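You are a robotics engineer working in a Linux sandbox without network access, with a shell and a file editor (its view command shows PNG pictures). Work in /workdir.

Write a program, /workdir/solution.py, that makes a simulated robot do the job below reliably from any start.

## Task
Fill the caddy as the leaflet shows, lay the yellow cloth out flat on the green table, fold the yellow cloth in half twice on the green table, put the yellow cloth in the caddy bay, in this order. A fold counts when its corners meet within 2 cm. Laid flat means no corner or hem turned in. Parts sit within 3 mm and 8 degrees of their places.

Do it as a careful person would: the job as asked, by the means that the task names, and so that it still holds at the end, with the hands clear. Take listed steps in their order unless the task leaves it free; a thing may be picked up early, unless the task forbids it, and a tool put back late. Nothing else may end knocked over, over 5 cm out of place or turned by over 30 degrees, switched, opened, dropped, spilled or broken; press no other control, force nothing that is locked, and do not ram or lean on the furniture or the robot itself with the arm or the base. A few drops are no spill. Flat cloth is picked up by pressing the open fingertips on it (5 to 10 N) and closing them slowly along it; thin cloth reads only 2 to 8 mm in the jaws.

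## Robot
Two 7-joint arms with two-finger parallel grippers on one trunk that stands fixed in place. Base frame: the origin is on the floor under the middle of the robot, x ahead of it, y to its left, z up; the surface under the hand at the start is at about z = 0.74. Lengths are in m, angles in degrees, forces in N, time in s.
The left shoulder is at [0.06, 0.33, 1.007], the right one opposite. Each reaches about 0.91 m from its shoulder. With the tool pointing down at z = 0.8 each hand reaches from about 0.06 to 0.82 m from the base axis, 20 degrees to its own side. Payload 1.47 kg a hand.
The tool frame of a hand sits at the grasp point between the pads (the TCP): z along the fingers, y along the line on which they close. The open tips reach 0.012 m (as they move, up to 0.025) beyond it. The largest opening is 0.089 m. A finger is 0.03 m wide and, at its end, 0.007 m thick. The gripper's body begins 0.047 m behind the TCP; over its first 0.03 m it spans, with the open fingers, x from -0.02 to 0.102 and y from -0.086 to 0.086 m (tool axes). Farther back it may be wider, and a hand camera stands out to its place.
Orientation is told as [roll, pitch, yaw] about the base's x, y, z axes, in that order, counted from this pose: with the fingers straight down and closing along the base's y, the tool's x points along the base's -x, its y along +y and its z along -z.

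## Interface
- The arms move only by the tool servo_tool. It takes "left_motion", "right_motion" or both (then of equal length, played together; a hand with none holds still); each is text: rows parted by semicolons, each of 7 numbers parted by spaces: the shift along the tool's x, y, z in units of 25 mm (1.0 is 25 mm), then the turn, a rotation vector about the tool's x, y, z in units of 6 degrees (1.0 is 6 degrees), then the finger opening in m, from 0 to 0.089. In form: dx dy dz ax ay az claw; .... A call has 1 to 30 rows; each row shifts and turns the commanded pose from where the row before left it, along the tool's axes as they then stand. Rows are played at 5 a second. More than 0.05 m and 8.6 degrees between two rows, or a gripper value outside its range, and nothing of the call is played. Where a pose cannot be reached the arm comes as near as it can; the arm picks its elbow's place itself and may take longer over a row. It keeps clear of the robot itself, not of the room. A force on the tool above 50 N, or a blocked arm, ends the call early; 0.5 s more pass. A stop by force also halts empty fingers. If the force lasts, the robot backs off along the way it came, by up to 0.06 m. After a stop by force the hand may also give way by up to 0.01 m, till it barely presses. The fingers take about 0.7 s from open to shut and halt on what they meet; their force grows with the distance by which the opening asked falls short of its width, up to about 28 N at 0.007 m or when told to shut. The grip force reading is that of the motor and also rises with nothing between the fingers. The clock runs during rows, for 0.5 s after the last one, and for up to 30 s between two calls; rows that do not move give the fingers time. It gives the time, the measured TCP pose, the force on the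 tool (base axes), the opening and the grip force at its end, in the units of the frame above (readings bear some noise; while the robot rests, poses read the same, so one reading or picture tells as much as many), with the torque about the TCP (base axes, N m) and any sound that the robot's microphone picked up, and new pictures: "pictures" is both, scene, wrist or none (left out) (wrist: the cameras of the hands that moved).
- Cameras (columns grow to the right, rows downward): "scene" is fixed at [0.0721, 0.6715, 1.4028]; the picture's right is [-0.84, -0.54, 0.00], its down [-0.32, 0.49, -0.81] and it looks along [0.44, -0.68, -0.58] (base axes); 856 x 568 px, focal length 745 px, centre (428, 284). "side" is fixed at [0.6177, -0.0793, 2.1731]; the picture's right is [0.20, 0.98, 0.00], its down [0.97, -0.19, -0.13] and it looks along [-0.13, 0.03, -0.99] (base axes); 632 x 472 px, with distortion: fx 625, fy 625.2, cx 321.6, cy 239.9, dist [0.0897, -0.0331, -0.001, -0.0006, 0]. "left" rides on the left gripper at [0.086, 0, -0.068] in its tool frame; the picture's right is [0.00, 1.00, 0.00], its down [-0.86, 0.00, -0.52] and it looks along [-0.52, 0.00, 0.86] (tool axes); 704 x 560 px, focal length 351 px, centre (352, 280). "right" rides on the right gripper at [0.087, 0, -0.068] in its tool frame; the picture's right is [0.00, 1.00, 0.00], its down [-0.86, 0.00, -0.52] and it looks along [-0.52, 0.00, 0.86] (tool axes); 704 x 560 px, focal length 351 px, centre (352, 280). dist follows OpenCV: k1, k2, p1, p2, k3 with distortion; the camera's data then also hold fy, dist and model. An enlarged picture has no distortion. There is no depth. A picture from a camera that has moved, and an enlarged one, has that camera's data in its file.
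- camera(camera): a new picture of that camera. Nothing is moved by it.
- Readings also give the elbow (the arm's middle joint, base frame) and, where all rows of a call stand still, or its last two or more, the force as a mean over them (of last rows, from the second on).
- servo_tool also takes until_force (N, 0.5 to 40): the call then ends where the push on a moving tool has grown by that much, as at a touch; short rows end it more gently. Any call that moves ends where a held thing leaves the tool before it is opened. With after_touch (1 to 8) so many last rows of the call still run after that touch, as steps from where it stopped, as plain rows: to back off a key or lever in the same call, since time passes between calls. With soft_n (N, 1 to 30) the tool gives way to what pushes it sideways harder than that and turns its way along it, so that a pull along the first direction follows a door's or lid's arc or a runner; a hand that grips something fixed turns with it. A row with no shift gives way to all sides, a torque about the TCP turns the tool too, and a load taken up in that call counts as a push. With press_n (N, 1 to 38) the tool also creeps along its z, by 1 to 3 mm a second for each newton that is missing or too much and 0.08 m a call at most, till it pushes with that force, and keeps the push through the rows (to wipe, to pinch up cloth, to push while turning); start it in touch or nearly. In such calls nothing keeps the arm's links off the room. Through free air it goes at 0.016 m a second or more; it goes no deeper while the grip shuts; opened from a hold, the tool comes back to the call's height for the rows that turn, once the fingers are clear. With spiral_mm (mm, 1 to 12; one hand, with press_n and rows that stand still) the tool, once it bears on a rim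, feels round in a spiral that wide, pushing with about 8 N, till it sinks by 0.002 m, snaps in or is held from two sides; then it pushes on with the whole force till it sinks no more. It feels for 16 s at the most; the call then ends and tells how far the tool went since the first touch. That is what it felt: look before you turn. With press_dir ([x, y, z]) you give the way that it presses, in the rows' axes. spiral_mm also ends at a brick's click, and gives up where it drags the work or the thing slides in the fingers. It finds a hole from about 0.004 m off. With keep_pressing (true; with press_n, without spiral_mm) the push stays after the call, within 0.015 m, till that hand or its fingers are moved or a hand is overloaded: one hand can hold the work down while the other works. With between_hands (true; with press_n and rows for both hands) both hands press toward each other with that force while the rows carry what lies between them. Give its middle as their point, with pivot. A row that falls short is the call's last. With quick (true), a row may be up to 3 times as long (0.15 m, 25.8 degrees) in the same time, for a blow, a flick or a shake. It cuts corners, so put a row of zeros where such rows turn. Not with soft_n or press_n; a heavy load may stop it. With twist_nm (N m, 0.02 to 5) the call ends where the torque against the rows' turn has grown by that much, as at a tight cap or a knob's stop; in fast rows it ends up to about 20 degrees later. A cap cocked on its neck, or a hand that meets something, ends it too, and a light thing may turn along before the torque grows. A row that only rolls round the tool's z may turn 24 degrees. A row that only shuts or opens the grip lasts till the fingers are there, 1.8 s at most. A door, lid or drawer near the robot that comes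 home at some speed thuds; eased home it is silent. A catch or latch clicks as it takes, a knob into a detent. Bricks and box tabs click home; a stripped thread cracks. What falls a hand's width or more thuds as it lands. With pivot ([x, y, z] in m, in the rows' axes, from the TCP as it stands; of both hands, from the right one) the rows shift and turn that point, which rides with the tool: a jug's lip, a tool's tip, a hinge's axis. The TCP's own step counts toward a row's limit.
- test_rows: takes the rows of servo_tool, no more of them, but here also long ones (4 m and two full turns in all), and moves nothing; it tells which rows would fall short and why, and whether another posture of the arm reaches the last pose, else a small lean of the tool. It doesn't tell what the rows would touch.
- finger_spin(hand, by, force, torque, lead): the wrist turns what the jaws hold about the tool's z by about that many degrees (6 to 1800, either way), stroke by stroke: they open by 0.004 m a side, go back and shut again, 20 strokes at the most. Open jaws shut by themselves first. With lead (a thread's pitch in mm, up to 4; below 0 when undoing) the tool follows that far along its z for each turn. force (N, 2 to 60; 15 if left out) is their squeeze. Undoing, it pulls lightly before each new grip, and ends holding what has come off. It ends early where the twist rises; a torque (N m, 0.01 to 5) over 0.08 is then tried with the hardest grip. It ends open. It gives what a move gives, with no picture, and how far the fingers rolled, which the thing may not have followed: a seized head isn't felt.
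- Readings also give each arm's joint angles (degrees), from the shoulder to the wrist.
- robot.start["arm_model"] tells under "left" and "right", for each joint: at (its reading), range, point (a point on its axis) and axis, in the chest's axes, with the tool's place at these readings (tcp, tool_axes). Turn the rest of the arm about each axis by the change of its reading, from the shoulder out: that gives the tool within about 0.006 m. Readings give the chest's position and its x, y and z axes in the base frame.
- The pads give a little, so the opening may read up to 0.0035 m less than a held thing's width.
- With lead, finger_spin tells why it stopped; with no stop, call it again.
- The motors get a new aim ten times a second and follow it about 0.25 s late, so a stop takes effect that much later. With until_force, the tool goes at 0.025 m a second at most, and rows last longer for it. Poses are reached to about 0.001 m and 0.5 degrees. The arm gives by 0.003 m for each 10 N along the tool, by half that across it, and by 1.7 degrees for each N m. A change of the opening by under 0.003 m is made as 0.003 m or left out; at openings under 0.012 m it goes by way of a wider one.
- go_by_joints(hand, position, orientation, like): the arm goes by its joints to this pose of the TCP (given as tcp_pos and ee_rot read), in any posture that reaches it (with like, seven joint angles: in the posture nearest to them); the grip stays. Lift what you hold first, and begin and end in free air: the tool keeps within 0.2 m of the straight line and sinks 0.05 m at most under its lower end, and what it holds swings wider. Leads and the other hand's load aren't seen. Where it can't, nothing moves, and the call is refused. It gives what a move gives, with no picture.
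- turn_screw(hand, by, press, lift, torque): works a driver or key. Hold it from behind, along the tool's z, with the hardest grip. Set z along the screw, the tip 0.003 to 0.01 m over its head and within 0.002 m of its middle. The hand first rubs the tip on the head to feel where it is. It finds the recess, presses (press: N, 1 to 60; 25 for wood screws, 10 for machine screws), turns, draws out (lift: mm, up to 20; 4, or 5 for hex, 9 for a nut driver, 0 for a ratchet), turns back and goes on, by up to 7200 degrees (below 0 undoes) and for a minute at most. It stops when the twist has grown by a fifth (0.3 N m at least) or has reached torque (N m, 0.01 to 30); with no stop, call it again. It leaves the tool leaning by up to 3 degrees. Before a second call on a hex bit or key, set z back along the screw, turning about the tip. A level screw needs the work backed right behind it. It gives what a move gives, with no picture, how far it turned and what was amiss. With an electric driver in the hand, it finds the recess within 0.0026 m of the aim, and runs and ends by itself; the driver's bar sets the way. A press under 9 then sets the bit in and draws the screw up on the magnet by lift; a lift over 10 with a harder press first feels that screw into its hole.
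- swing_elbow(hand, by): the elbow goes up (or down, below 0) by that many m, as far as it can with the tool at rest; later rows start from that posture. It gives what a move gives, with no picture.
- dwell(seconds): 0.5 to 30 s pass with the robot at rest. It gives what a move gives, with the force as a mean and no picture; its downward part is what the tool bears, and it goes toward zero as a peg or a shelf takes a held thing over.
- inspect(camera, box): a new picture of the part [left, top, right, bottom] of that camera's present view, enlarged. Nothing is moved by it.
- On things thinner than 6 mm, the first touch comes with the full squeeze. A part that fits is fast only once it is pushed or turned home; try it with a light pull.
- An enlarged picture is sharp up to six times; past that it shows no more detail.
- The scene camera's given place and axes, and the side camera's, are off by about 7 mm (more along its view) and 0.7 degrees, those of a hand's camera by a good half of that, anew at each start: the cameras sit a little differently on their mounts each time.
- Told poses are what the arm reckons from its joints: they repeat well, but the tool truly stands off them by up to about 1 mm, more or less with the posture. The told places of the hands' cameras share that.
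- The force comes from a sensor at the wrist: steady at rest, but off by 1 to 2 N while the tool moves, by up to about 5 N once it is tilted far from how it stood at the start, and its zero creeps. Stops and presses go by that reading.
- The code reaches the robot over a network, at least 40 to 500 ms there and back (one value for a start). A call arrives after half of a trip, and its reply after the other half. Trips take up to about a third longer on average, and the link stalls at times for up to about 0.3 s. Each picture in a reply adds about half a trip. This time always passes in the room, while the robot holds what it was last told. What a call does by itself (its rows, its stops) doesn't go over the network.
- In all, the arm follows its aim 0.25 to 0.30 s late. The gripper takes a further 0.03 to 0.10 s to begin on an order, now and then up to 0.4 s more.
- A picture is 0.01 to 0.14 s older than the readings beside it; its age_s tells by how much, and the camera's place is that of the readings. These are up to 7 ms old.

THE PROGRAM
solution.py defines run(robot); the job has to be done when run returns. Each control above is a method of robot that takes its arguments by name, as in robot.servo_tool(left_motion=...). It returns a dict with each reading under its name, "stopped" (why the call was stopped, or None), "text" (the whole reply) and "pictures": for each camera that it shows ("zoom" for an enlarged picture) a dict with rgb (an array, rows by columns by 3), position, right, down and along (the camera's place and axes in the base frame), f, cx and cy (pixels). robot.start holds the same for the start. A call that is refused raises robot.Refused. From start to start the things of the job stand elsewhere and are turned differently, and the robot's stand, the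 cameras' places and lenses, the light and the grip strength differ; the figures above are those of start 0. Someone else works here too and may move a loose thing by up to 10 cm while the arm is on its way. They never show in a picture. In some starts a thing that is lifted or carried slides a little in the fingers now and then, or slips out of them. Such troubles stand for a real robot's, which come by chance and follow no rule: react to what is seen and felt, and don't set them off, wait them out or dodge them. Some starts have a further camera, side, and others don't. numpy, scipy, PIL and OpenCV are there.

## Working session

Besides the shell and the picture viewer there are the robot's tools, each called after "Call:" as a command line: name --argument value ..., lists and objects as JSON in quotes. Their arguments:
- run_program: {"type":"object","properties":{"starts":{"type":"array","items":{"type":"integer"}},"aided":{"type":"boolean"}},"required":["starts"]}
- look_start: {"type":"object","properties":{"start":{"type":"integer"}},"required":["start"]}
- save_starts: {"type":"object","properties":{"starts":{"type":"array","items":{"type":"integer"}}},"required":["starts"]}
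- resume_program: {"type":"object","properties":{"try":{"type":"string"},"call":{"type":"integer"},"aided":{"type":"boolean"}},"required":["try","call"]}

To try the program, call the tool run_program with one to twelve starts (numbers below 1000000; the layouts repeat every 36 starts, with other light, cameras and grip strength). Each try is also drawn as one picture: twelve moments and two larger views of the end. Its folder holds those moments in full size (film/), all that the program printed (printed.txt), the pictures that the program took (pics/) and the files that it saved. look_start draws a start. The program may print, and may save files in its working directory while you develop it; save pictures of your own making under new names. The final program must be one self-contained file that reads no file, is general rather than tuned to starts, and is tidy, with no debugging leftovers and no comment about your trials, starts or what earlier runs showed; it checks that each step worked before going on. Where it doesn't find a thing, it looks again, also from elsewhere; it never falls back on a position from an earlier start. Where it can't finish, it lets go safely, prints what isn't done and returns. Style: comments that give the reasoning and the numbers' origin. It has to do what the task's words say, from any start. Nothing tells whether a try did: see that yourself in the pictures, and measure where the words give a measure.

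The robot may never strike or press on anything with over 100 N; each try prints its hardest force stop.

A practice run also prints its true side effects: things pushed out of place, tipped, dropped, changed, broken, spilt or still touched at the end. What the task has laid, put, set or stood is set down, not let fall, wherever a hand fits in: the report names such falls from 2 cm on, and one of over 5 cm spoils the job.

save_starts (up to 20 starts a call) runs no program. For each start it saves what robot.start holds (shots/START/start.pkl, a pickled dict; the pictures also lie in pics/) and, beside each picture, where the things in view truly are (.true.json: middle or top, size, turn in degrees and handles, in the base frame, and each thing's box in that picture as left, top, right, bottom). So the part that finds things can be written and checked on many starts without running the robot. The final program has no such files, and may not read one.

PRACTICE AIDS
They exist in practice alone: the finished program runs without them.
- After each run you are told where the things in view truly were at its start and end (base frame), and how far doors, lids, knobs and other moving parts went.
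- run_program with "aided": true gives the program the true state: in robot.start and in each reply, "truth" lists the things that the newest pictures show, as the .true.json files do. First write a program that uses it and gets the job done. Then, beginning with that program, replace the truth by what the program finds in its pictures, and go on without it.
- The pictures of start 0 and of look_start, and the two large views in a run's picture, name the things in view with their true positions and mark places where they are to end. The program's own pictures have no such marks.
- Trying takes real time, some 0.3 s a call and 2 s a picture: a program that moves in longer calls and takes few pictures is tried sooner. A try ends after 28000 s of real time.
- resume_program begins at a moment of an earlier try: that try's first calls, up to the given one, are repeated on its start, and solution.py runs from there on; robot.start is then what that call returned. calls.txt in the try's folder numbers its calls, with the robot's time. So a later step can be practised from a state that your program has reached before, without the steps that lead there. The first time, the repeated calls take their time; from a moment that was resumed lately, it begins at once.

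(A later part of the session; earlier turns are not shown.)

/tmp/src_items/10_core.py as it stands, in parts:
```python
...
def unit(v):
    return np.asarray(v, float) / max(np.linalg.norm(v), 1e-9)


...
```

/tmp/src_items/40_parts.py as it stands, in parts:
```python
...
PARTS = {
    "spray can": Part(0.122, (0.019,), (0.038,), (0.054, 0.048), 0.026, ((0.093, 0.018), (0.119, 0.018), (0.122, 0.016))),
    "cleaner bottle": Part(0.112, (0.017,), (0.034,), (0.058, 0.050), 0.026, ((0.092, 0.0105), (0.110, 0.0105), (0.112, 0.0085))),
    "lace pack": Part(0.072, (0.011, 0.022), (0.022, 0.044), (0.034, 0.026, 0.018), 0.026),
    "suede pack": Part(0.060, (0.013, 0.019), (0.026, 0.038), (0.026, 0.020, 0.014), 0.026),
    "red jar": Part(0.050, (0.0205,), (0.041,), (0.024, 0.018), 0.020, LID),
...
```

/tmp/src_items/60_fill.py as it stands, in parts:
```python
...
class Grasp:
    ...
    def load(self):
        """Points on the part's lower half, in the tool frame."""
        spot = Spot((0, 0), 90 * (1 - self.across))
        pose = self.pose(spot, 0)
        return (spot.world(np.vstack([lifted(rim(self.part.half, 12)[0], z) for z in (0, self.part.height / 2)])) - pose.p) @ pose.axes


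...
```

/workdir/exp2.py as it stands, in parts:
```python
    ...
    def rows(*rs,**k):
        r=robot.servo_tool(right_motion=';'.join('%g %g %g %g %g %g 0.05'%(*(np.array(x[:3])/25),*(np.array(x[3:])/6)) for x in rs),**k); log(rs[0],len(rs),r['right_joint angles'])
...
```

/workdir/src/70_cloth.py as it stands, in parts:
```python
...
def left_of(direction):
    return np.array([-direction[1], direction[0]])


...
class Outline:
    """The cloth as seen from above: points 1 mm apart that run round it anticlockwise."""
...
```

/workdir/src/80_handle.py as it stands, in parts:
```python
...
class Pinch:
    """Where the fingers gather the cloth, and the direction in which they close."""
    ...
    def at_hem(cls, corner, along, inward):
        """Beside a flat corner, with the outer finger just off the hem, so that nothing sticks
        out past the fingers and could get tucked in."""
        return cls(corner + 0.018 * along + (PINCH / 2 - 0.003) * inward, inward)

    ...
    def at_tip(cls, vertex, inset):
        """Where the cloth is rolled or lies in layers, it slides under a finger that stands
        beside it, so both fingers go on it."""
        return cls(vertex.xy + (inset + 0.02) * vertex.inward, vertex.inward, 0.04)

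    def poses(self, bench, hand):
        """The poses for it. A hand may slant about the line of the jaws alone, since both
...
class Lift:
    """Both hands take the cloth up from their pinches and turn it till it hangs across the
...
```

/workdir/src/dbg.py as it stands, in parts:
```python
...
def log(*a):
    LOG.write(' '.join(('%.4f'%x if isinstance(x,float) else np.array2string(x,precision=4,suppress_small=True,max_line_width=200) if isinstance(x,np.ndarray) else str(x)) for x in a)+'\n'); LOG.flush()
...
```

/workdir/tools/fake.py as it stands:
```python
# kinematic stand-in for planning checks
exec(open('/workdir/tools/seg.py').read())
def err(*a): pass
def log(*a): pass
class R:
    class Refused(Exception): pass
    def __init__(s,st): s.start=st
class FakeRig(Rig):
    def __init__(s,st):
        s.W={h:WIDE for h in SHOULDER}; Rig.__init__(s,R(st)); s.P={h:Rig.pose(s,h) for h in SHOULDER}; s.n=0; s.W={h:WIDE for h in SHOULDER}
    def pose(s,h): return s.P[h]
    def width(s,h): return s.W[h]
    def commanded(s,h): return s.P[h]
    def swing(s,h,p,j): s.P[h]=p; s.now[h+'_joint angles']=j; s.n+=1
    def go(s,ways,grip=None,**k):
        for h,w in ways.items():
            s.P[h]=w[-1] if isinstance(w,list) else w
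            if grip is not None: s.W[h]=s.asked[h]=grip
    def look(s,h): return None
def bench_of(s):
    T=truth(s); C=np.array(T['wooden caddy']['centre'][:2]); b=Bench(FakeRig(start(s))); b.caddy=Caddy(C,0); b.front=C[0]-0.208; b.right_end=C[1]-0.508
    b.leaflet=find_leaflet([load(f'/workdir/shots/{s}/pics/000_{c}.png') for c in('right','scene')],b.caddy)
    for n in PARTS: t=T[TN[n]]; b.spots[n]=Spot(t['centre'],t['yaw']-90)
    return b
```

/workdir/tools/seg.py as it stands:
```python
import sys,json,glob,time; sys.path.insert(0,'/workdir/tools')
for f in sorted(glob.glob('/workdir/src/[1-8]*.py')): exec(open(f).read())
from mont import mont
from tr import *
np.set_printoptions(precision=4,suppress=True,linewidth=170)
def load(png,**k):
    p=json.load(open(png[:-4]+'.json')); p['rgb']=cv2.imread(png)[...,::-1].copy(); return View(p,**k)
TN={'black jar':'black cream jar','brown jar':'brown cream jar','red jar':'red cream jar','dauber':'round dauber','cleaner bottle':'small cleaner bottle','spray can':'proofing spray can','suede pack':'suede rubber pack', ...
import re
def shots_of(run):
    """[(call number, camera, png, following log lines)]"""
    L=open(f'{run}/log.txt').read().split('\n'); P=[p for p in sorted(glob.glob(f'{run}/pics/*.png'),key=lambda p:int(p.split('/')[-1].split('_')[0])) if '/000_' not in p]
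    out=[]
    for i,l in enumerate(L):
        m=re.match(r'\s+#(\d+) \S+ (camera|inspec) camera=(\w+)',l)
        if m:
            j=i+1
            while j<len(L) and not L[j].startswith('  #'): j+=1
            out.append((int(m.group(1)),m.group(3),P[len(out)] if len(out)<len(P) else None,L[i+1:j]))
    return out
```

```bash
cd /workdir; cat > tools/rows.py <<'E'
import sys,glob,cv2,numpy as np
# rows.py out run width starts...
out,run,w=sys.argv[1],sys.argv[2],int(sys.argv[3]); R=[]
for s in sys.argv[4:]:
    fs=sorted(glob.glob(f'/workdir/runs/{run}_start{s}/d*.jpg')); t=[]
    for f in fs:
        im=cv2.imread(f); im=cv2.resize(im,(w,int(w*0.774)),interpolation=cv2.INTER_AREA); cv2.putText(im,s+' '+f.split('/')[-1][1:-4],(3,14),0,0.5,(0,255,255),1); t.append(im)
    n=1900//w
    for i in range(0,len(t),n): R.append(np.hstack(t[i:i+n]))
W=max(r.shape[1] for r in R); cv2.imwrite(out,np.vstack([np.pad(r,((0,2),(0,W-r.shape[1]),(0,0))) for r in R]))
E
python3 tools/rows.py v/a.png 014 310 0 1 3 6 10 13;python3 tools/rows.py v/b.png 014 310 17 20 22 27 31 32; grep -h "STOP" runs/014_*/log.txt | grep -v "as much as was asked" | cut -c1-600
```

```text
  #129 261.2 servo_  l n2 p[0.4074, 0.2955, 0.7805] r[0.0, 0.2, -109.2] F[0.0, 0.2, 0.4] w0.0008 g0 j7=77 e[0.11 0.33 1.3 ] r n2 p[0.5295, 0.113, 0.7843] r[-0.1, -15.9, -10.7] F[-0.6, -0.4, -0.5] w0.0020 g28 j7=-107 e[ 0.22 -0.16  1.19] STOP stopped in row 2 (left hand): the held thing left the tool; the commanded pose is now the measured one
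  #45 67.4 servo_  l n15 p[0.3482, 0.4338, 1.0938] r[0.4, 0.3, -76.3] F[0.2, 0.3, -0.5] w0.0023 g28 j7=85 e[-0.05  0.3   1.28] r n15 p[0.3463, 0.1811, 1.0959] r[0.7, 2.0, -99.5] F[-0.6, -0.6, -0.2] w0.0000 g20 j7=-16 e[ 0.15 -0.2   1.26] STOP stopped in row 14 (right hand): the held thing left the tool; the commanded pose is now the measured one
  #72 122.6 servo_  l n30 p[0.584, 0.318, 0.8069] r[-0.3, -0.2, -169.1] F[-0.1, -0.3, 0.2] w0.0000 g23 j7=12 e[0.22 0.33 1.26] STOP stopped in row 1 (left hand): the held thing left the tool; the commanded pose is now the measured one
```

View /workdir/v/a.png

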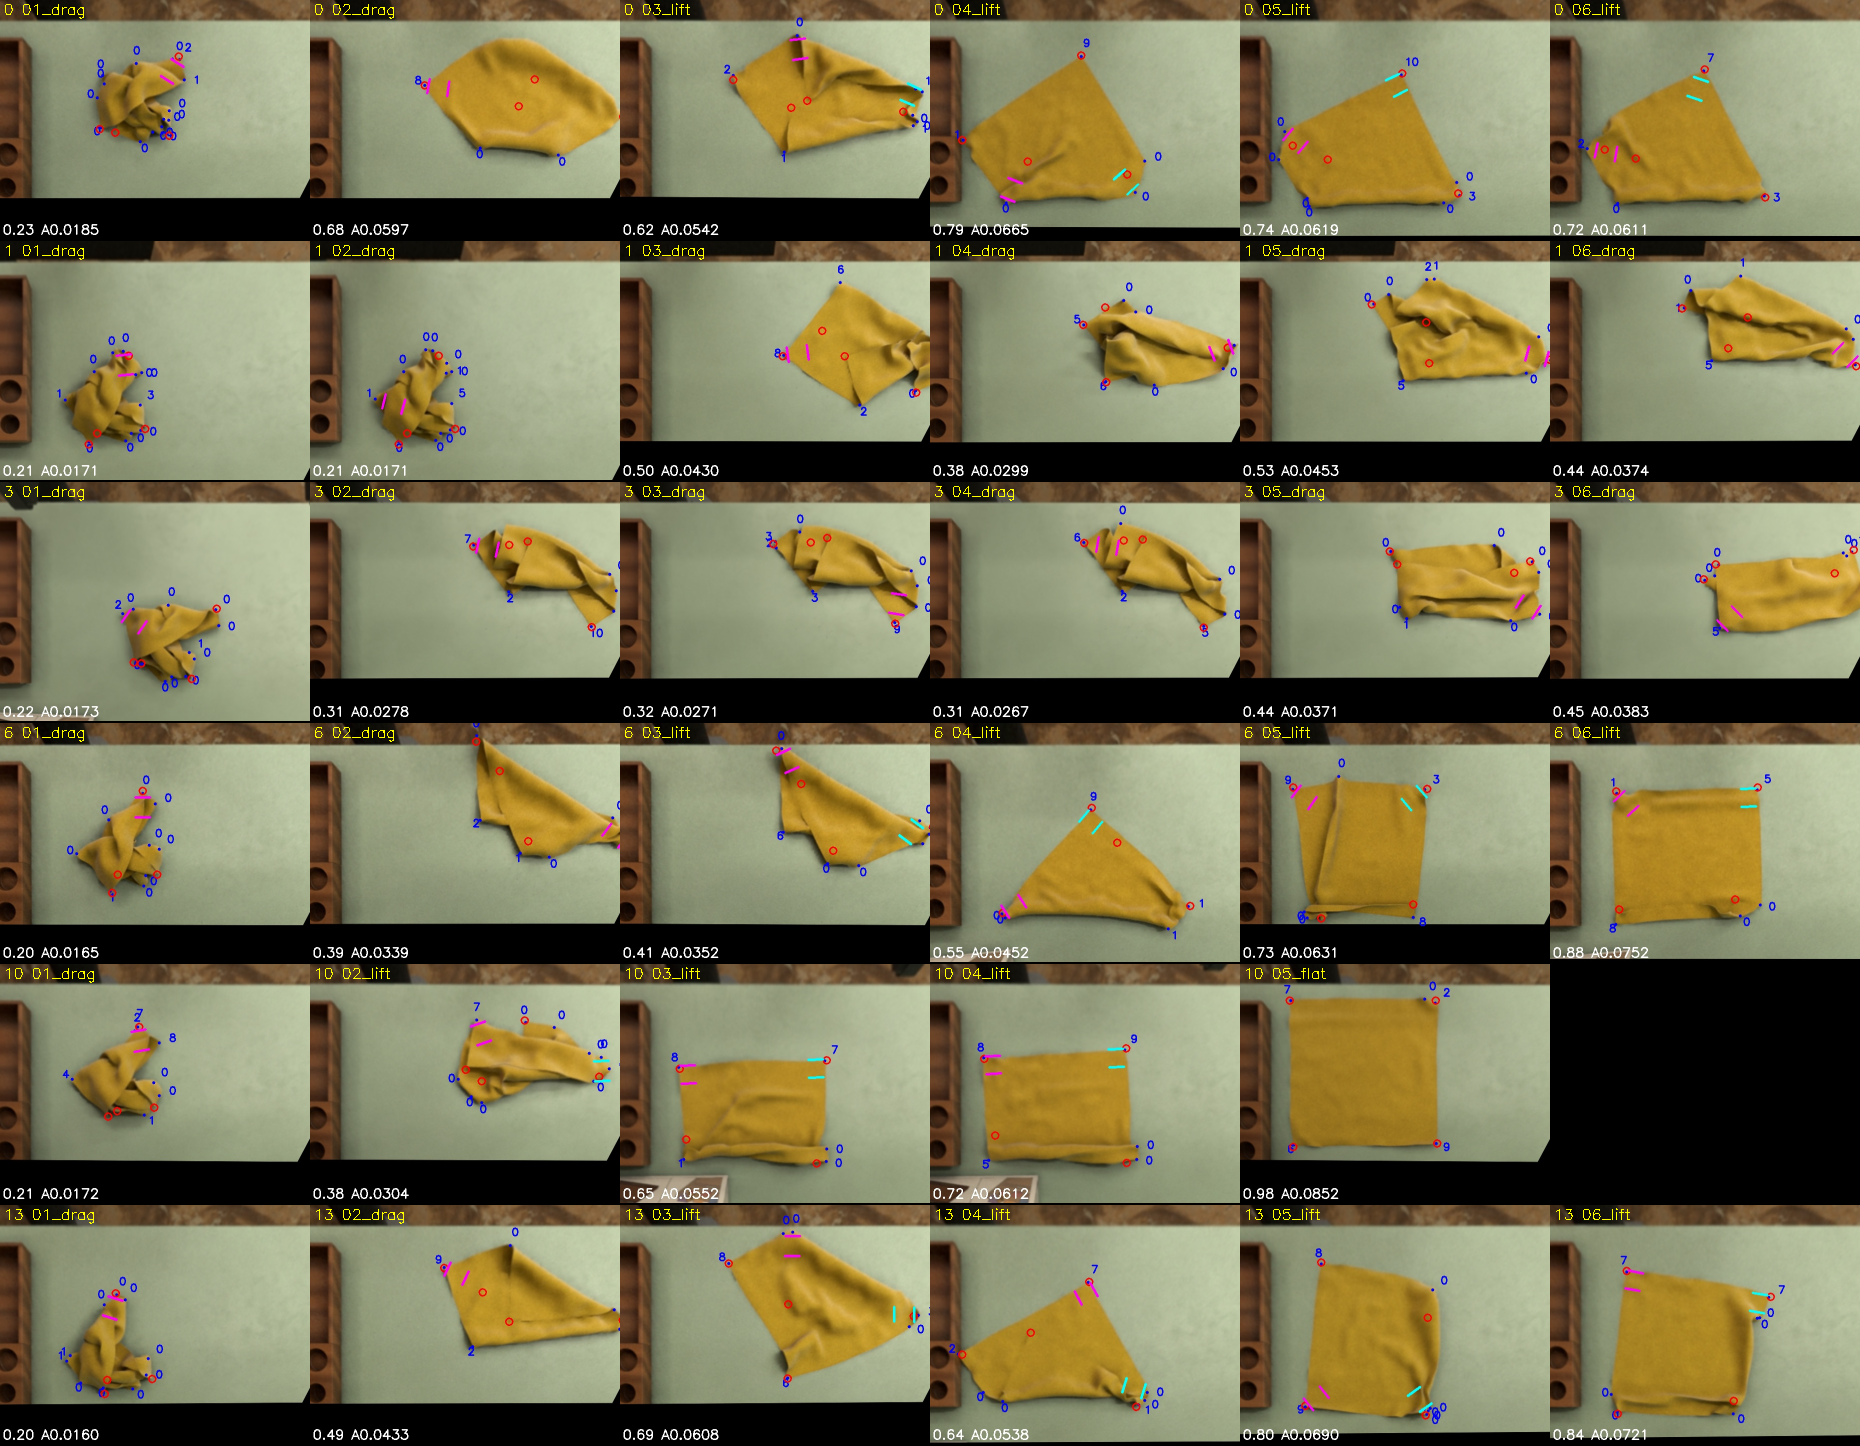

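View /workdir/v/b.png

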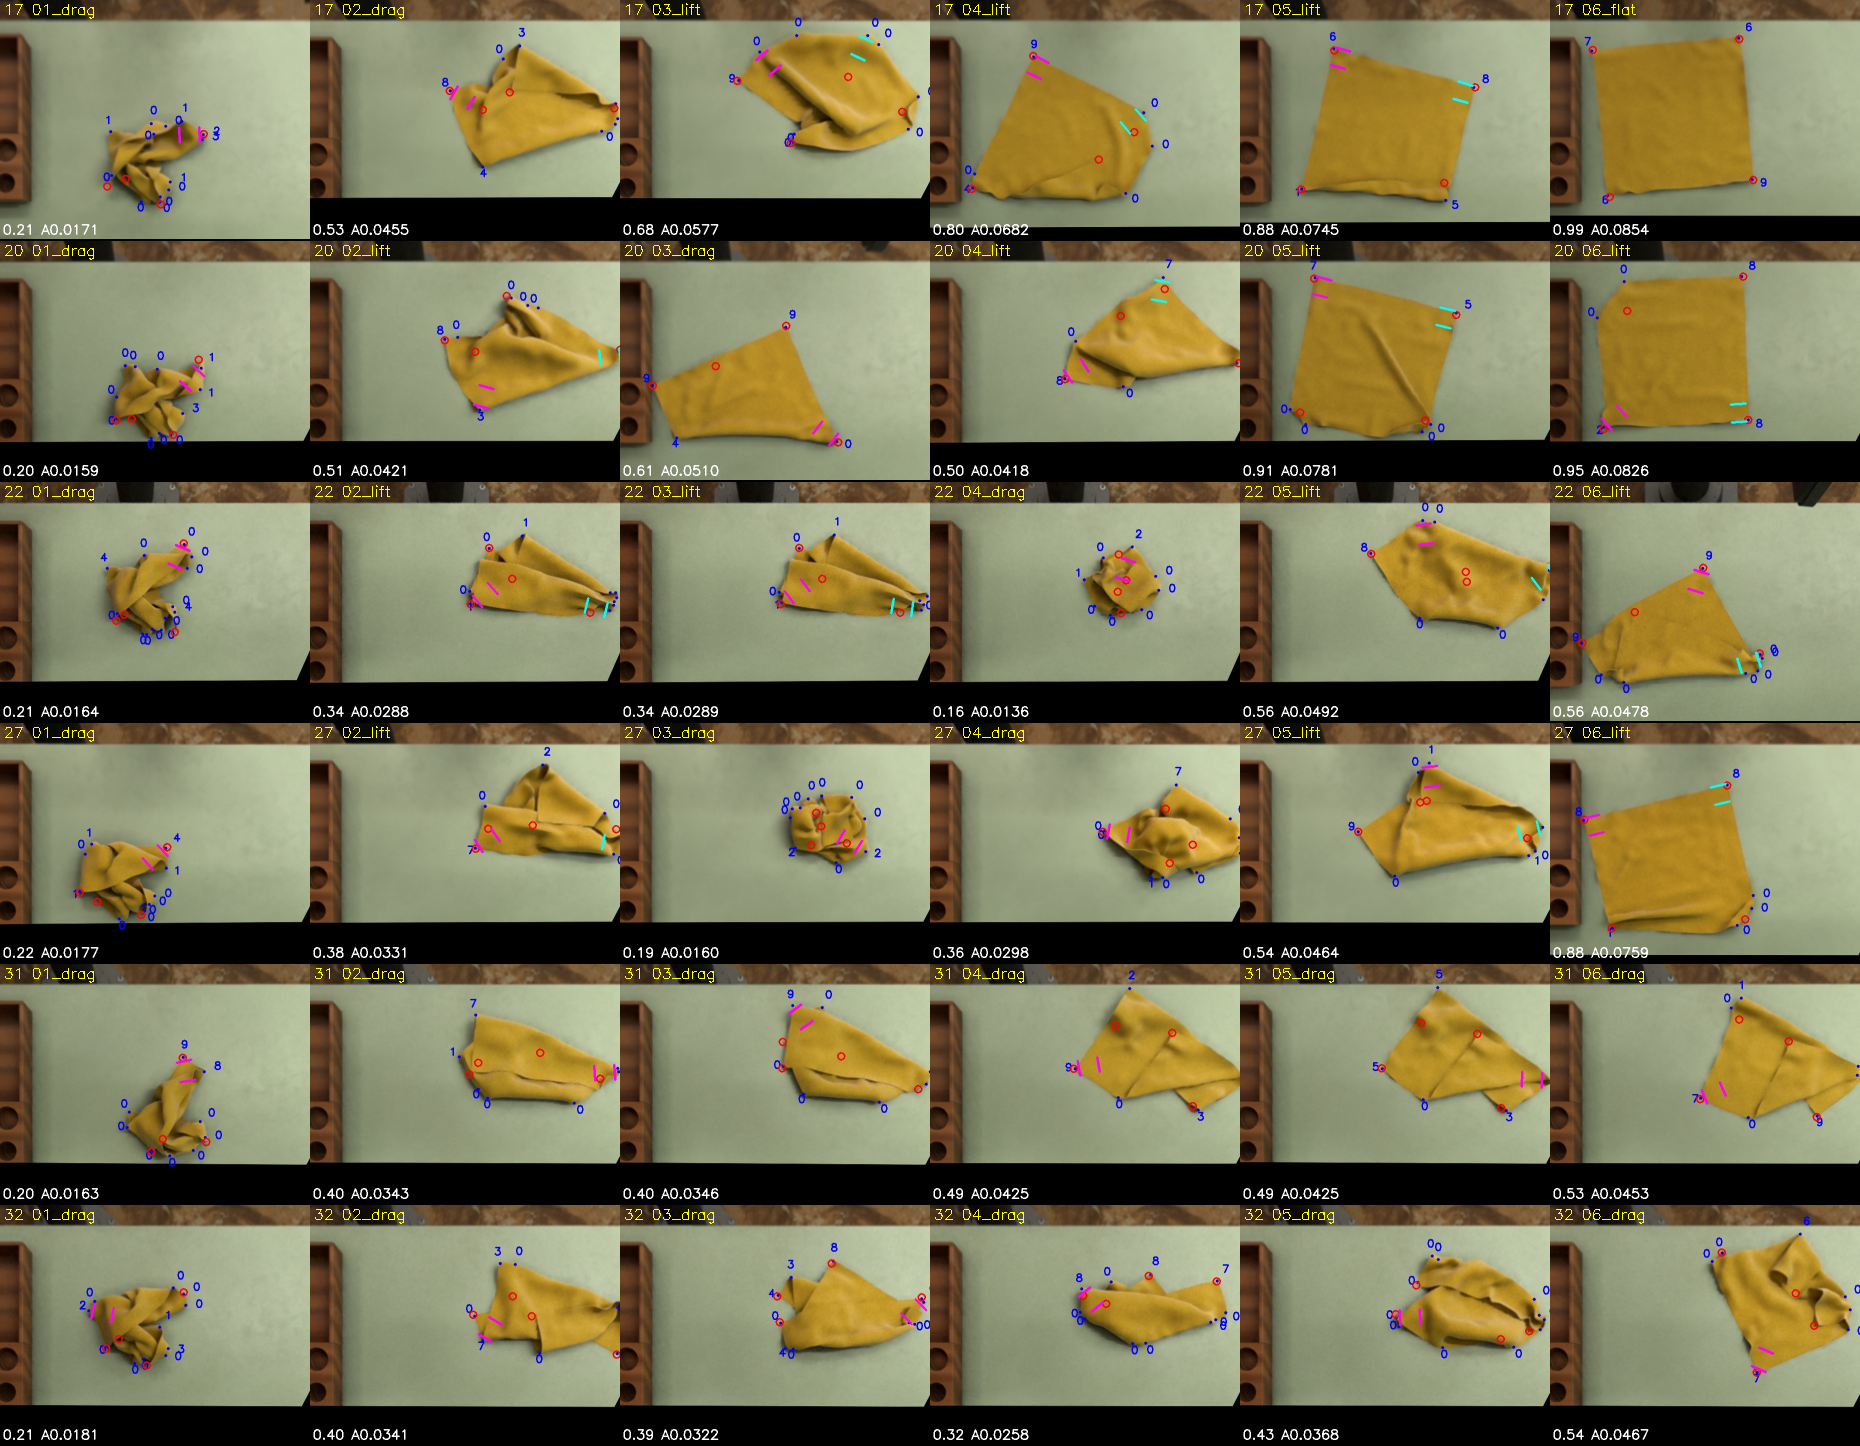

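```bash
cd /workdir; for s in 0 1 3 6 10 13 17 20 22 27 31 32; do echo -n "$s: "; grep -h "GRIP\|STRETCH\|LAID" runs/014_start$s/log.txt | sed -e "s/GRIP \(\[[^]]*\]\).*/\1/" -e "s/'right'/r/g;s/'left'/l/g;s/stopped.*/st/;s/LAID \(\[[^]]*\]\).*/L\1/;s/STRETCH/S/" | tr -d ' ' | tr '\n' ' '; echo; done; grep -h "EDGE\|STATE" runs/014_start0/log.txt runs/014_start20/log.txt| cut -c1-100; grep -n -B9 "TROUBLE" runs/014_start10/log.txt | cut -c1-260
```

```text
0: [(l,0.0035,9.6)] [(l,0.0027,8.3)] [(r,0.0035,4.2),(l,0.002,27.4)] S0.24150.2728st L[0.002,0.004] [(r,0.0032,27.6),(l,0.0027,3.3)] S0.22980.2513st L[0.0027,0.0032] [(r,0.0025,27.9),(l,0.0,20.0)] 
1: [(l,0.004,5.5)] [(l,0.0019,27.6)] [(l,0.0031,4.7)] [(l,0.0025,27.9)] [(l,0.0025,5.6)] 
3: [(l,0.0028,5.6)] [(l,0.0,22.5)] [(l,0.0,22.7)] [(l,0.0036,5.9)] [(l,0.0036,3.3)] [(l,0.0044,28.1)] 
6: [(l,0.0037,27.9)] [(l,0.0037,27.8)] [(r,0.0032,10.5),(l,0.0037,28.4)] S0.28500.3242st L[0.0032,0.0032] [(r,0.0032,27.2),(l,0.0023,28.2)] S0.22950.2174st L[0.0023,0.0032] [(r,0.0016,27.6),(l,0.0028,4.3)] S0.21980.2363st L[0.0028,0.0016] [(r,0.0028,3.9),(l,0.0023,28.0)] S0.24480.2515st L[0.0023,0.0028] 
10: [(l,0.0037,5.9)] [(r,0.0033,4.6),(l,0.0044,27.7)] S0.25320.2657st L[0.0044,0.0041] [(r,0.0019,27.6),(l,0.0,0.7)] [(r,0.0019,27.5),(l,0.003,12.4)] L[0.003,0.0019] 
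13: [(l,0.004,6.1)] [(l,0.0024,6.4)] [(r,0.0029,27.8),(l,0.0029,28.1)] S0.26280.2756st L[0.0029,0.0029] [(r,0.0029,3.9),(l,0.0036,27.6)] S0.21240.2143st L[0.0036,0.0029] [(r,0.0019,27.6),(l,0.0072,20.3)] S0.20690.2040st L[0.004,0.0019] [(r,0.0029,11.0),(l,0.0024,16.9)] L[0.0024,0.0029] 
17: [(l,0.0032,28.1)] [(l,0.0029,3.9)] [(r,0.0026,27.9),(l,0.0093,26.2)] S0.18930.2141st L[0.0096,0.0026] [(r,0.0026,26.5),(l,0.0026,27.6)] S0.21860.2166st L[0.0026,0.0026] [(r,0.0019,27.7),(l,0.0029,7.0)] L[0.0029,0.0019] 
20: [(l,0.0029,3.7)] [(r,0.0019,24.9),(l,0.0032,25.2)] S0.26460.2715st L[0.0032,0.0019] [(l,0.0035,25.0)] [(r,0.0029,5.8),(l,0.0032,24.8)] L[0.0032,0.0029] [(r,0.0026,24.3),(l,0.0029,9.3)] L[0.0029,0.0026] [(r,0.0026,4.8),(l,0.0026,24.7)] S0.24960.2573st L[0.0026,0.0029] 
22: [(l,0.0036,6.3)] [(r,0.0025,8.6),(l,0.0025,10.3)] S0.21310.2302st [(l,0.0036,25.3)] [(r,0.0039,24.3),(l,0.0036,4.1)] S0.25420.2805st L[0.0031,0.0039] [(r,0.0025,5.8),(l,0.0045,7.4)] S0.19210.2129st L[0.0036,0.002] 
27: [(l,0.008,25.2)] [(r,0.0017,27.3),(l,0.0023,28.4)] [(l,0.0021,27.4)] [(l,0.0027,7.2)] [(r,0.0027,28.1),(l,0.0023,27.8)] S0.22430.2231st L[0.0023,0.0027] [(r,0.0023,27.8),(l,0.0027,10.4)] L[0.0027,0.0023] 
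31: [(l,0.0031,4.7)] [(l,0.0105,28.1)] [(l,0.0037,27.9)] [(l,0.0009,28.0)] [(l,0.004,27.8)] [(l,0.0019,27.6)] 
32: [(l,0.004,25.6)] [(l,0.0044,4.5)] [(l,0.0021,25.2)] [(l,0.004,4.9)] [(l,0.0021,25.7)] [(l,0.0,21.1)] 
STATE 0.0185 0.2300 True 0.0540 False [[0.502, 0.338, 0.75], [0.496, 0.23, 0.741], [0.489, 0.199, 0.
STATE 0.0597 0.6800 True 0.0393 False [[0.389, 0.449, 0.741], [0.401, 0.229, 0.741], [0.443, 0.417, 
STATE 0.0542 0.6200 True 0.0726 False [[0.432, 0.374, 0.742], [0.454, 0.566, 0.752], [0.446, 0.342, 
   EDGE 1.89 [0.4141 0.6044] [0.3012 0.3548] 0.42 0.01 l0.274 s0.006 2
STATE 0.0665 0.7900 True 0.0500 False [[0.554, 0.195, 0.741], [0.58, 0.394, 0.741], [0.341, 0.302, 0
   EDGE 3.31 [0.3432 0.3022] [0.511  0.0668] 0.91 0.09 l0.289 s0.007 0
   EDGE 2.88 [0.5536 0.4292] [0.3432 0.3022] 0.00 0.91 l0.246 s0.002 0
   EDGE 1.04 [0.6375 0.1523] [0.6168 0.4108] 0.04 0.02 l0.259 s0.009 2
STATE 0.0619 0.7400 True 0.0343 False [[0.55, 0.175, 0.741], [0.618, 0.436, 0.741], [0.377, 0.324, 0
   EDGE 3.48 [0.6226 0.4396] [0.38   0.3229] 0.27 0.96 l0.269 s0.006 0
   EDGE 2.97 [0.38   0.3229] [0.4949 0.0898] 0.96 0.00 l0.260 s0.003 2
STATE 0.0611 0.7200 True 0.0252 False [[0.548, 0.171, 0.742], [0.626, 0.43, 0.741], [0.369, 0.309, 0
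   EDGE 3.21 [0.6234 0.4288] [0.3725 0.308 ] 0.35 0.68 l0.279 s0.009 0
   EDGE 2.52 [0.3725 0.308 ] [0.5288 0.0749] 0.68 0.21 l0.281 s0.026 2
STATE 0.0159 0.2000 True 0.0344 False [[0.669, 0.246, 0.745], [0.637, 0.163, 0.742], [0.64, 0.132, 0
STATE 0.0421 0.5100 True 0.0393 False [[0.503, 0.23, 0.741], [0.48, 0.169, 0.747], [0.391, 0.293, 0.
   EDGE 2.01 [0.62   0.2398] [0.5101 0.5275] 0.28 0.00 l0.308 s0.010 4
STATE 0.0510 0.6100 True 0.0130 False [[0.531, 0.091, 0.741], [0.571, -0.035, 0.743], [0.451, 0.232,
   EDGE 4.33 [0.4532 0.2311] [ 0.5701 -0.0345] 0.90 0.94 l0.290 s0.002 0
   EDGE 3.20 [0.683  0.3334] [0.4532 0.2311] 0.04 0.90 l0.252 s0.003 0
STATE 0.0418 0.5000 True 0.0417 False [[0.431, 0.281, 0.75], [0.557, 0.17, 0.744], [0.377, 0.369, 0.
   EDGE 2.83 [0.353  0.3666] [0.5562 0.1692] 0.75 0.77 l0.283 s0.036 2
STATE 0.0781 0.9100 True 0.0228 False [[0.356, 0.048, 0.742], [0.624, 0.02, 0.758], [0.64, 0.27, 0.7
   EDGE 3.62 [0.4245 0.3322] [0.3539 0.0503] 0.51 0.70 l0.291 s0.004 2
STATE 0.0826 0.9500 True 0.0372 False [[0.657, 0.007, 0.746], [0.421, 0.054, 0.741], [0.352, 0.286, 
   EDGE 4.13 [0.6398 0.2964] [0.3518 0.2837] 0.85 0.84 l0.288 s0.003 0
   EDGE 3.00 [0.6533 0.0073] [0.6398 0.2964] 0.24 0.85 l0.289 s0.004 1
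71-  #61 108.0 camera camera=left
72-  #62 109.2 servo_  l n2 p[0.4905, 0.3423, 0.784] r[0.0, 0.0, -87.3] F[0.0, 0.0, 0.1] w0.0359 g0 j7=90 e[0.17 0.33 1.28] r n2 p[0.5021, 0.0869, 0.7841] r[0.0, -0.2, -87.4] F[-0.3, 0.0, 0.5] w0.0359 g0 j7=-48 e[ 0.23 -0.18  1.2 ]
73-  #63 110.6 servo_ until_force=5 r n4 p[0.5019, 0.0869, 0.7661] r[0.1, -0.2, -87.5] F[-0.5, -0.4, 3.0] w0.0359 g0 j7=-48 e[ 0.23 -0.17  1.19]
74-  #64 112.6 servo_ press_n=7 press_dir=[0.0, 0.0, 1.0] r n5 p[0.504, 0.0874, 0.7661] r[0.3, 0.3, -87.5] F[1.3, -0.2, 6.3] w0.0019 g28 j7=-48 e[ 0.23 -0.17  1.19]
75-  #65 114.3 servo_ until_force=5 l n4 p[0.4908, 0.3423, 0.7666] r[0.0, 0.0, -87.4] F[-0.1, -0.1, 1.0] w0.0359 g0 j7=90 e[0.18 0.33 1.28] STOP stopped in row 4 (left hand): the force on the tool changed by as much as was asked; the commanded pose now lies on
76-  #66 120.8 servo_ press_n=7 press_dir=[0.0, 0.0, 1.0] l n5 p[0.4912, 0.342, 0.7662] r[0.1, -0.1, -87.5] F[-1.0, -0.3, 6.3] w0.0000 g2 j7=90 e[0.18 0.33 1.28]
77-  #67 121.8 servo_  l n2 p[0.4887, 0.3427, 0.7806] r[-0.1, -0.1, -86.9] F[-0.2, -0.1, 0.1] w0.0000 g1 j7=90 e[0.17 0.33 1.28] r n2 p[0.5013, 0.0872, 0.7829] r[0.2, -0.1, -87.6] F[0.2, -0.2, 0.1] w0.0019 g28 j7=-48 e[ 0.23 -0.18  1.2 ]
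78-  #68 121.8 camera camera=left
79-   GRIP [('right', 0.0019, 27.6), ('left', 0.0, 0.7)] [[0.627, 0.081, 0.741], [0.502, 0.079, 0.769], [0.458, 0.353, 0.741], [0.682, 0.343, 0.75]]
80:TROUBLE the cloth is not in the fingers
```

```bash
cd /workdir; ls runs/014_start27/film runs/014_start10/film | head -40; python3 - <<'E'
import cv2,glob,numpy as np
t=[]
for s in (10,17,27):
    f=sorted(glob.glob(f'runs/014_start{s}/film/*'))
    im=cv2.imread([x for x in f if 'scene' in x or True][-2]); t.append(cv2.resize(im,(640,425)))
    print(f[-3:])
cv2.imwrite('v/a.png',np.hstack(t))
E
```

```text
runs/014_start10/film:
00_0s.png
01_6s.png
02_25s.png
03_40s.png
04_55s.png
05_75s.png
06_86s.png
07_106s.png
08_121s.png
09_136s.png
10_165s.png
11_178s.png

runs/014_start27/film:
00_0s.png
01_11s.png
02_23s.png
03_40s.png
04_61s.png
05_79s.png
06_96s.png
07_117s.png
08_139s.png
09_164s.png
10_183s.png
11_207s.png
['runs/014_start10/film/09_136s.png', 'runs/014_start10/film/10_165s.png', 'runs/014_start10/film/11_178s.png']
['runs/014_start17/film/09_181s.png', 'runs/014_start17/film/10_214s.png', 'runs/014_start17/film/11_252s.png']
['runs/014_start27/film/09_164s.png', 'runs/014_start27/film/10_183s.png', 'runs/014_start27/film/11_207s.png']
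```

View /workdir/v/a.png

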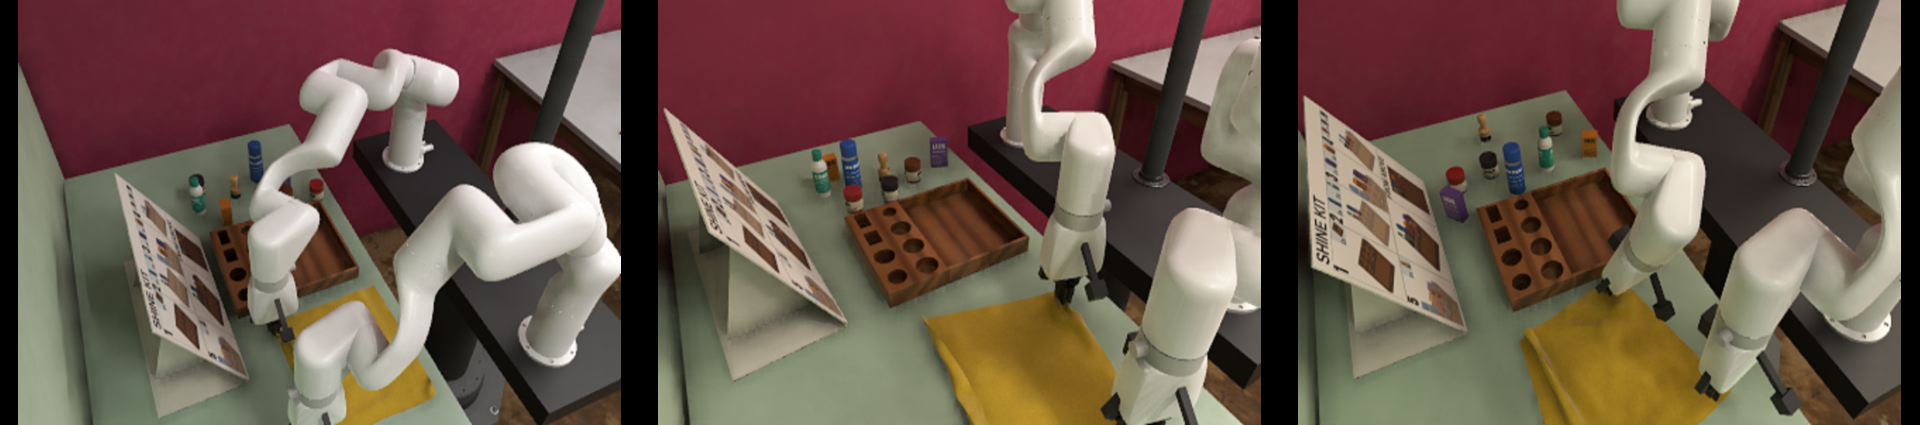

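```bash
cd /workdir; python3 - <<'E'
import re,glob
rows=[]
for d in sorted(glob.glob('runs/014_start*')):
    L=[l for l in open(d+'/log.txt') if l.startswith('  #')]
    for i,l in enumerate(L):
        if 'press_n' in l:
            g=lambda l,h:re.search(r' %s n\d+ p\[([^]]*)\] r\[([^]]*)\] F\[([^]]*)\] w(\S+) g(\S+)'%h,l)
            h='l' if g(l,'l') else 'r'
            t=float(l.split()[1])-float(L[i-1].split()[1]); a=g(L[i-1],h); b=g(l,h)
            nxt=[g(x,h) for x in L[i+1:i+9] if g(x,h)]
            rows.append((float(b[5]),d[9:],h,'%.1f'%t,'S' if 'STOP' in L[i-1] else '-',a[1].split()[-1],a[3].split()[-1],'|',b[1].split()[-1],b[3].split()[-1],b[4],b[5],'|',*[n[4][3:]+'/'+n[5] for n in nxt[:4]]))
for r in sorted(rows)[::2]: print(*r[1:])
E
```

```text
start3 l 6.5 S 0.7667 2.0 | 0.7667 7.0 0.0012 1 | 000/23 000/22 000/23 888/0
start13 r 6.6 - 0.7705 2.0 | 0.7699 7.9 0.0036 3 | 029/28 029/28 029/28 137/0
start20 r 6.5 S 0.7701 1.5 | 0.7703 6.9 0.0032 3 | 019/25 019/25 019/25 141/0
start1 l 6.4 S 0.7659 1.0 | 0.7662 6.8 0.0028 4 | 019/28 019/28 019/28 139/0
start22 l 6.7 S 0.7659 0.8 | 0.7661 7.7 0.0039 4 | 036/4 031/4 031/3 031/4
start6 r 6.4 - 0.7654 2.0 | 0.7659 7.2 0.0028 4 | 028/4 028/4 028/4 140/0
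start0 l 6.6 S 0.766 0.7 | 0.7664 7.1 0.0025 5 | 008/0 008/0 295/0 295/0
start32 l 6.5 S 0.767 1.5 | 0.7675 6.8 0.0048 5 | 044/4 040/3 048/5 137/0
start0 r 6.5 - 0.7675 1.5 | 0.7677 6.9 0.0045 6 | 035/4 035/4 040/4 140/0
start1 l 6.4 - 0.7657 3.3 | 0.766 7.3 0.0025 6 | 025/6 025/5 025/5 143/0
start13 l 6.6 S 0.7658 1.5 | 0.7662 7.0 0.0024 6 | 024/6 024/6 024/6 137/0
start20 l 6.5 S 0.7679 1.8 | 0.7676 8.2 0.0035 6 | 029/4 029/4 029/4 141/0
start20 r 6.5 - 0.767 2.0 | 0.7675 7.9 0.0029 6 | 029/6 029/6 029/6 141/0
start3 l 6.5 S 0.7689 1.9 | 0.7684 6.9 0.0028 6 | 028/6 028/6 028/6 136/0
start10 r 6.4 - 0.767 2.1 | 0.7676 7.1 0.0037 7 | 033/5 030/5 041/8 141/0
start31 l 6.5 - 0.7664 4.0 | 0.7675 7.0 0.0043 7 | 031/5 031/5 031/4 143/0
start17 l 6.8 S 0.7667 0.7 | 0.7663 7.2 0.0032 8 | 029/7 029/7 029/7 134/0
start22 l 6.7 S 0.7675 1.7 | 0.7675 7.2 0.0039 8 | 036/6 028/5 028/5 137/0
start27 l 6.4 - 0.7659 2.0 | 0.7665 8.4 0.0027 8 | 027/7 027/7 027/7 141/0
start0 l 6.5 S 0.7675 2.2 | 0.7677 7.0 0.0035 10 | 035/10 032/9 032/9 145/0
start27 l 6.3 S 0.7663 1.0 | 0.7663 5.5 0.0027 10 | 027/10 027/11 027/11 137/0
start22 l 6.7 S 0.768 1.7 | 0.7692 6.3 0.0025 11 | 025/10 025/11 025/10 025/10
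start6 r 2.4 - 0.7676 2.2 | 0.7676 6.2 0.0032 11 | 032/10 032/10 032/11 140/0
start1 l 6.4 S 0.7709 2.7 | 0.771 6.6 0.0068 13 | 040/6 040/5 043/7 139/0
start13 l 2.8 - 0.7664 2.6 | 0.7671 6.5 0.0024 17 | 024/17 024/17 024/16 137/0
start0 r 2.6 - 0.7674 2.0 | 0.7681 7.6 0.0073 18 | 032/28 032/28 032/28 145/0
start32 l 3.1 - 0.7656 3.0 | 0.7658 7.2 0.0000 21 | 000/21
start3 l 2.5 S 0.7701 2.1 | 0.7693 6.4 0.0000 23 | 000/22 000/23 000/23 888/0
start20 l 2.1 S 0.7665 1.0 | 0.7666 9.2 0.0032 25 | 032/25 032/25 032/24 032/25
start20 r 2.1 S 0.7663 1.1 | 0.7661 7.1 0.0032 25 | 026/24 026/25 026/25 134/0
start22 r 3.3 - 0.7657 3.8 | 0.7666 6.7 0.0039 25 | 039/24 039/25 039/25 140/0
start17 l 2.8 S 0.7669 1.7 | 0.7677 6.3 0.0096 27 | 093/26 093/26 093/26 096/27
start31 l 2.1 - 0.7662 2.7 | 0.7671 7.2 0.0109 27 | 105/28 105/28 105/28 136/0
start1 l 2.0 - 0.7656 3.1 | 0.7665 6.7 0.0031 28 | 025/28 019/28 025/28 143/0
start10 r 2.0 - 0.7661 2.5 | 0.766 6.9 0.0022 28 | 019/28 019/28 019/27 141/0
start13 l 2.2 S 0.7703 0.9 | 0.7672 6.7 0.0036 28 | 036/28 036/28 036/28 036/28
start13 r 2.2 - 0.77 2.1 | 0.7699 6.7 0.0019 28 | 019/28 019/28 019/28 139/1
start17 l 2.5 S 0.7676 2.0 | 0.7679 7.5 0.0032 28 | 032/28 032/27 032/28 144/0
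start17 r 2.5 - 0.7652 1.4 | 0.7657 7.2 0.0026 28 | 026/28 026/28 026/28 144/0
start27 l 3.0 S 0.773 0.3 | 0.7705 7.2 0.0021 28 | 021/27 021/28 021/28 141/0
start27 r 2.0 - 0.7702 2.5 | 0.7696 6.9 0.0023 28 | 023/28 023/28 023/28 145/0
start3 l 2.1 S 0.7668 1.0 | 0.7688 7.6 0.0044 28 | 044/28 044/28 044/28 144/0
start31 l 2.9 S 0.7653 1.0 | 0.7659 7.1 0.0019 28 | 019/28 015/28 015/28 136/0
start31 l 3.1 S 0.7686 1.5 | 0.7682 7.8 0.0037 28 | 037/28 031/27 037/28 136/0
start6 l 2.0 S 0.7658 2.5 | 0.7658 7.0 0.0023 28 | 023/28 023/28 023/28 023/28
start6 l 2.6 - 0.7657 3.6 | 0.7658 6.4 0.0023 28 | 023/28 023/28 023/27 023/28
start6 r 2.0 - 0.7651 2.6 | 0.7657 6.4 0.0016 28 | 016/28 016/28 016/28 136/0
start27 l 2.0 S 0.7656 0.4 | 0.766 6.7 0.0023 29 | 023/28 023/28 023/28 023/28
```

```bash
cd /workdir; cat > tools/cl.py <<'E'
exec(open('/workdir/tools/fake.py').read())
def show(*a,**k): pass
def states(run,tag='STATE'):
    s=int(run.split('start')[1])%36; b=bench_of(s); b.stowed=set(PARTS); b.spots={}
    T=open(run+'/log.txt').read(); m=np.array(re.search(r'CAL left \[[^]]*\] \S+ \S+ \[([^]]*)\]',T).group(1).split(),float)
    out=[]
    for n,cam,png,fol in shots_of(run):
        l=[x for x in fol if x.startswith(tag)]
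        if l: out.append((load(png,mount=m),np.array(eval(l[0][l[0].index('[['):]))))
    return b,out
E
cat > /tmp/q.py <<'E'
exec(open('/workdir/tools/cl.py').read())
b,S=states('/workdir/runs/014_start0')
o=Outline(S[4][0],b); V=sorted(o.vertices,key=lambda v:-v.clean); a,c=V[0],V[1]; print(a.xy,c.xy)
al=unit(c.xy-a.xy); R=Pinch.at_hem(a.xy,al,-left_of(al)); L=Pinch.at_tip(c,0.008)
A0=arms_apart
def arms_apart(b,p):
    g=A0(b,p); print('%.0f'%(1000*max(g,-1)),end=' '); return g
for ps in product(R.poses(b,'right'),L.poses(b,'left')):
    print([(round(p.yaw),p.lean.round()) for p in ps],end=' ')
    try: Lift(b,{'right':R,'left':L},dict(zip(('right','left'),ps)),False); print('ok')
    except Trouble as t: print(t)
E
python3 /tmp/q.py
```

```text
[0.38  0.323] [0.6229 0.4394]
[(-154, array([7., 3.])), (153, array([-0.,  0.]))] 4 -8 -1 24 42 42 the arms would meet
[(-154, array([7., 3.])), (333, array([ 0., -0.]))] 4 -8 -1 24 42 42 the arms would meet
[(26, array([7., 3.])), (153, array([-0.,  0.]))] 4 -8 -1 24 71 42 the arms would meet
[(26, array([7., 3.])), (333, array([ 0., -0.]))] 4 -8 -1 24 71 42 the arms would meet
```

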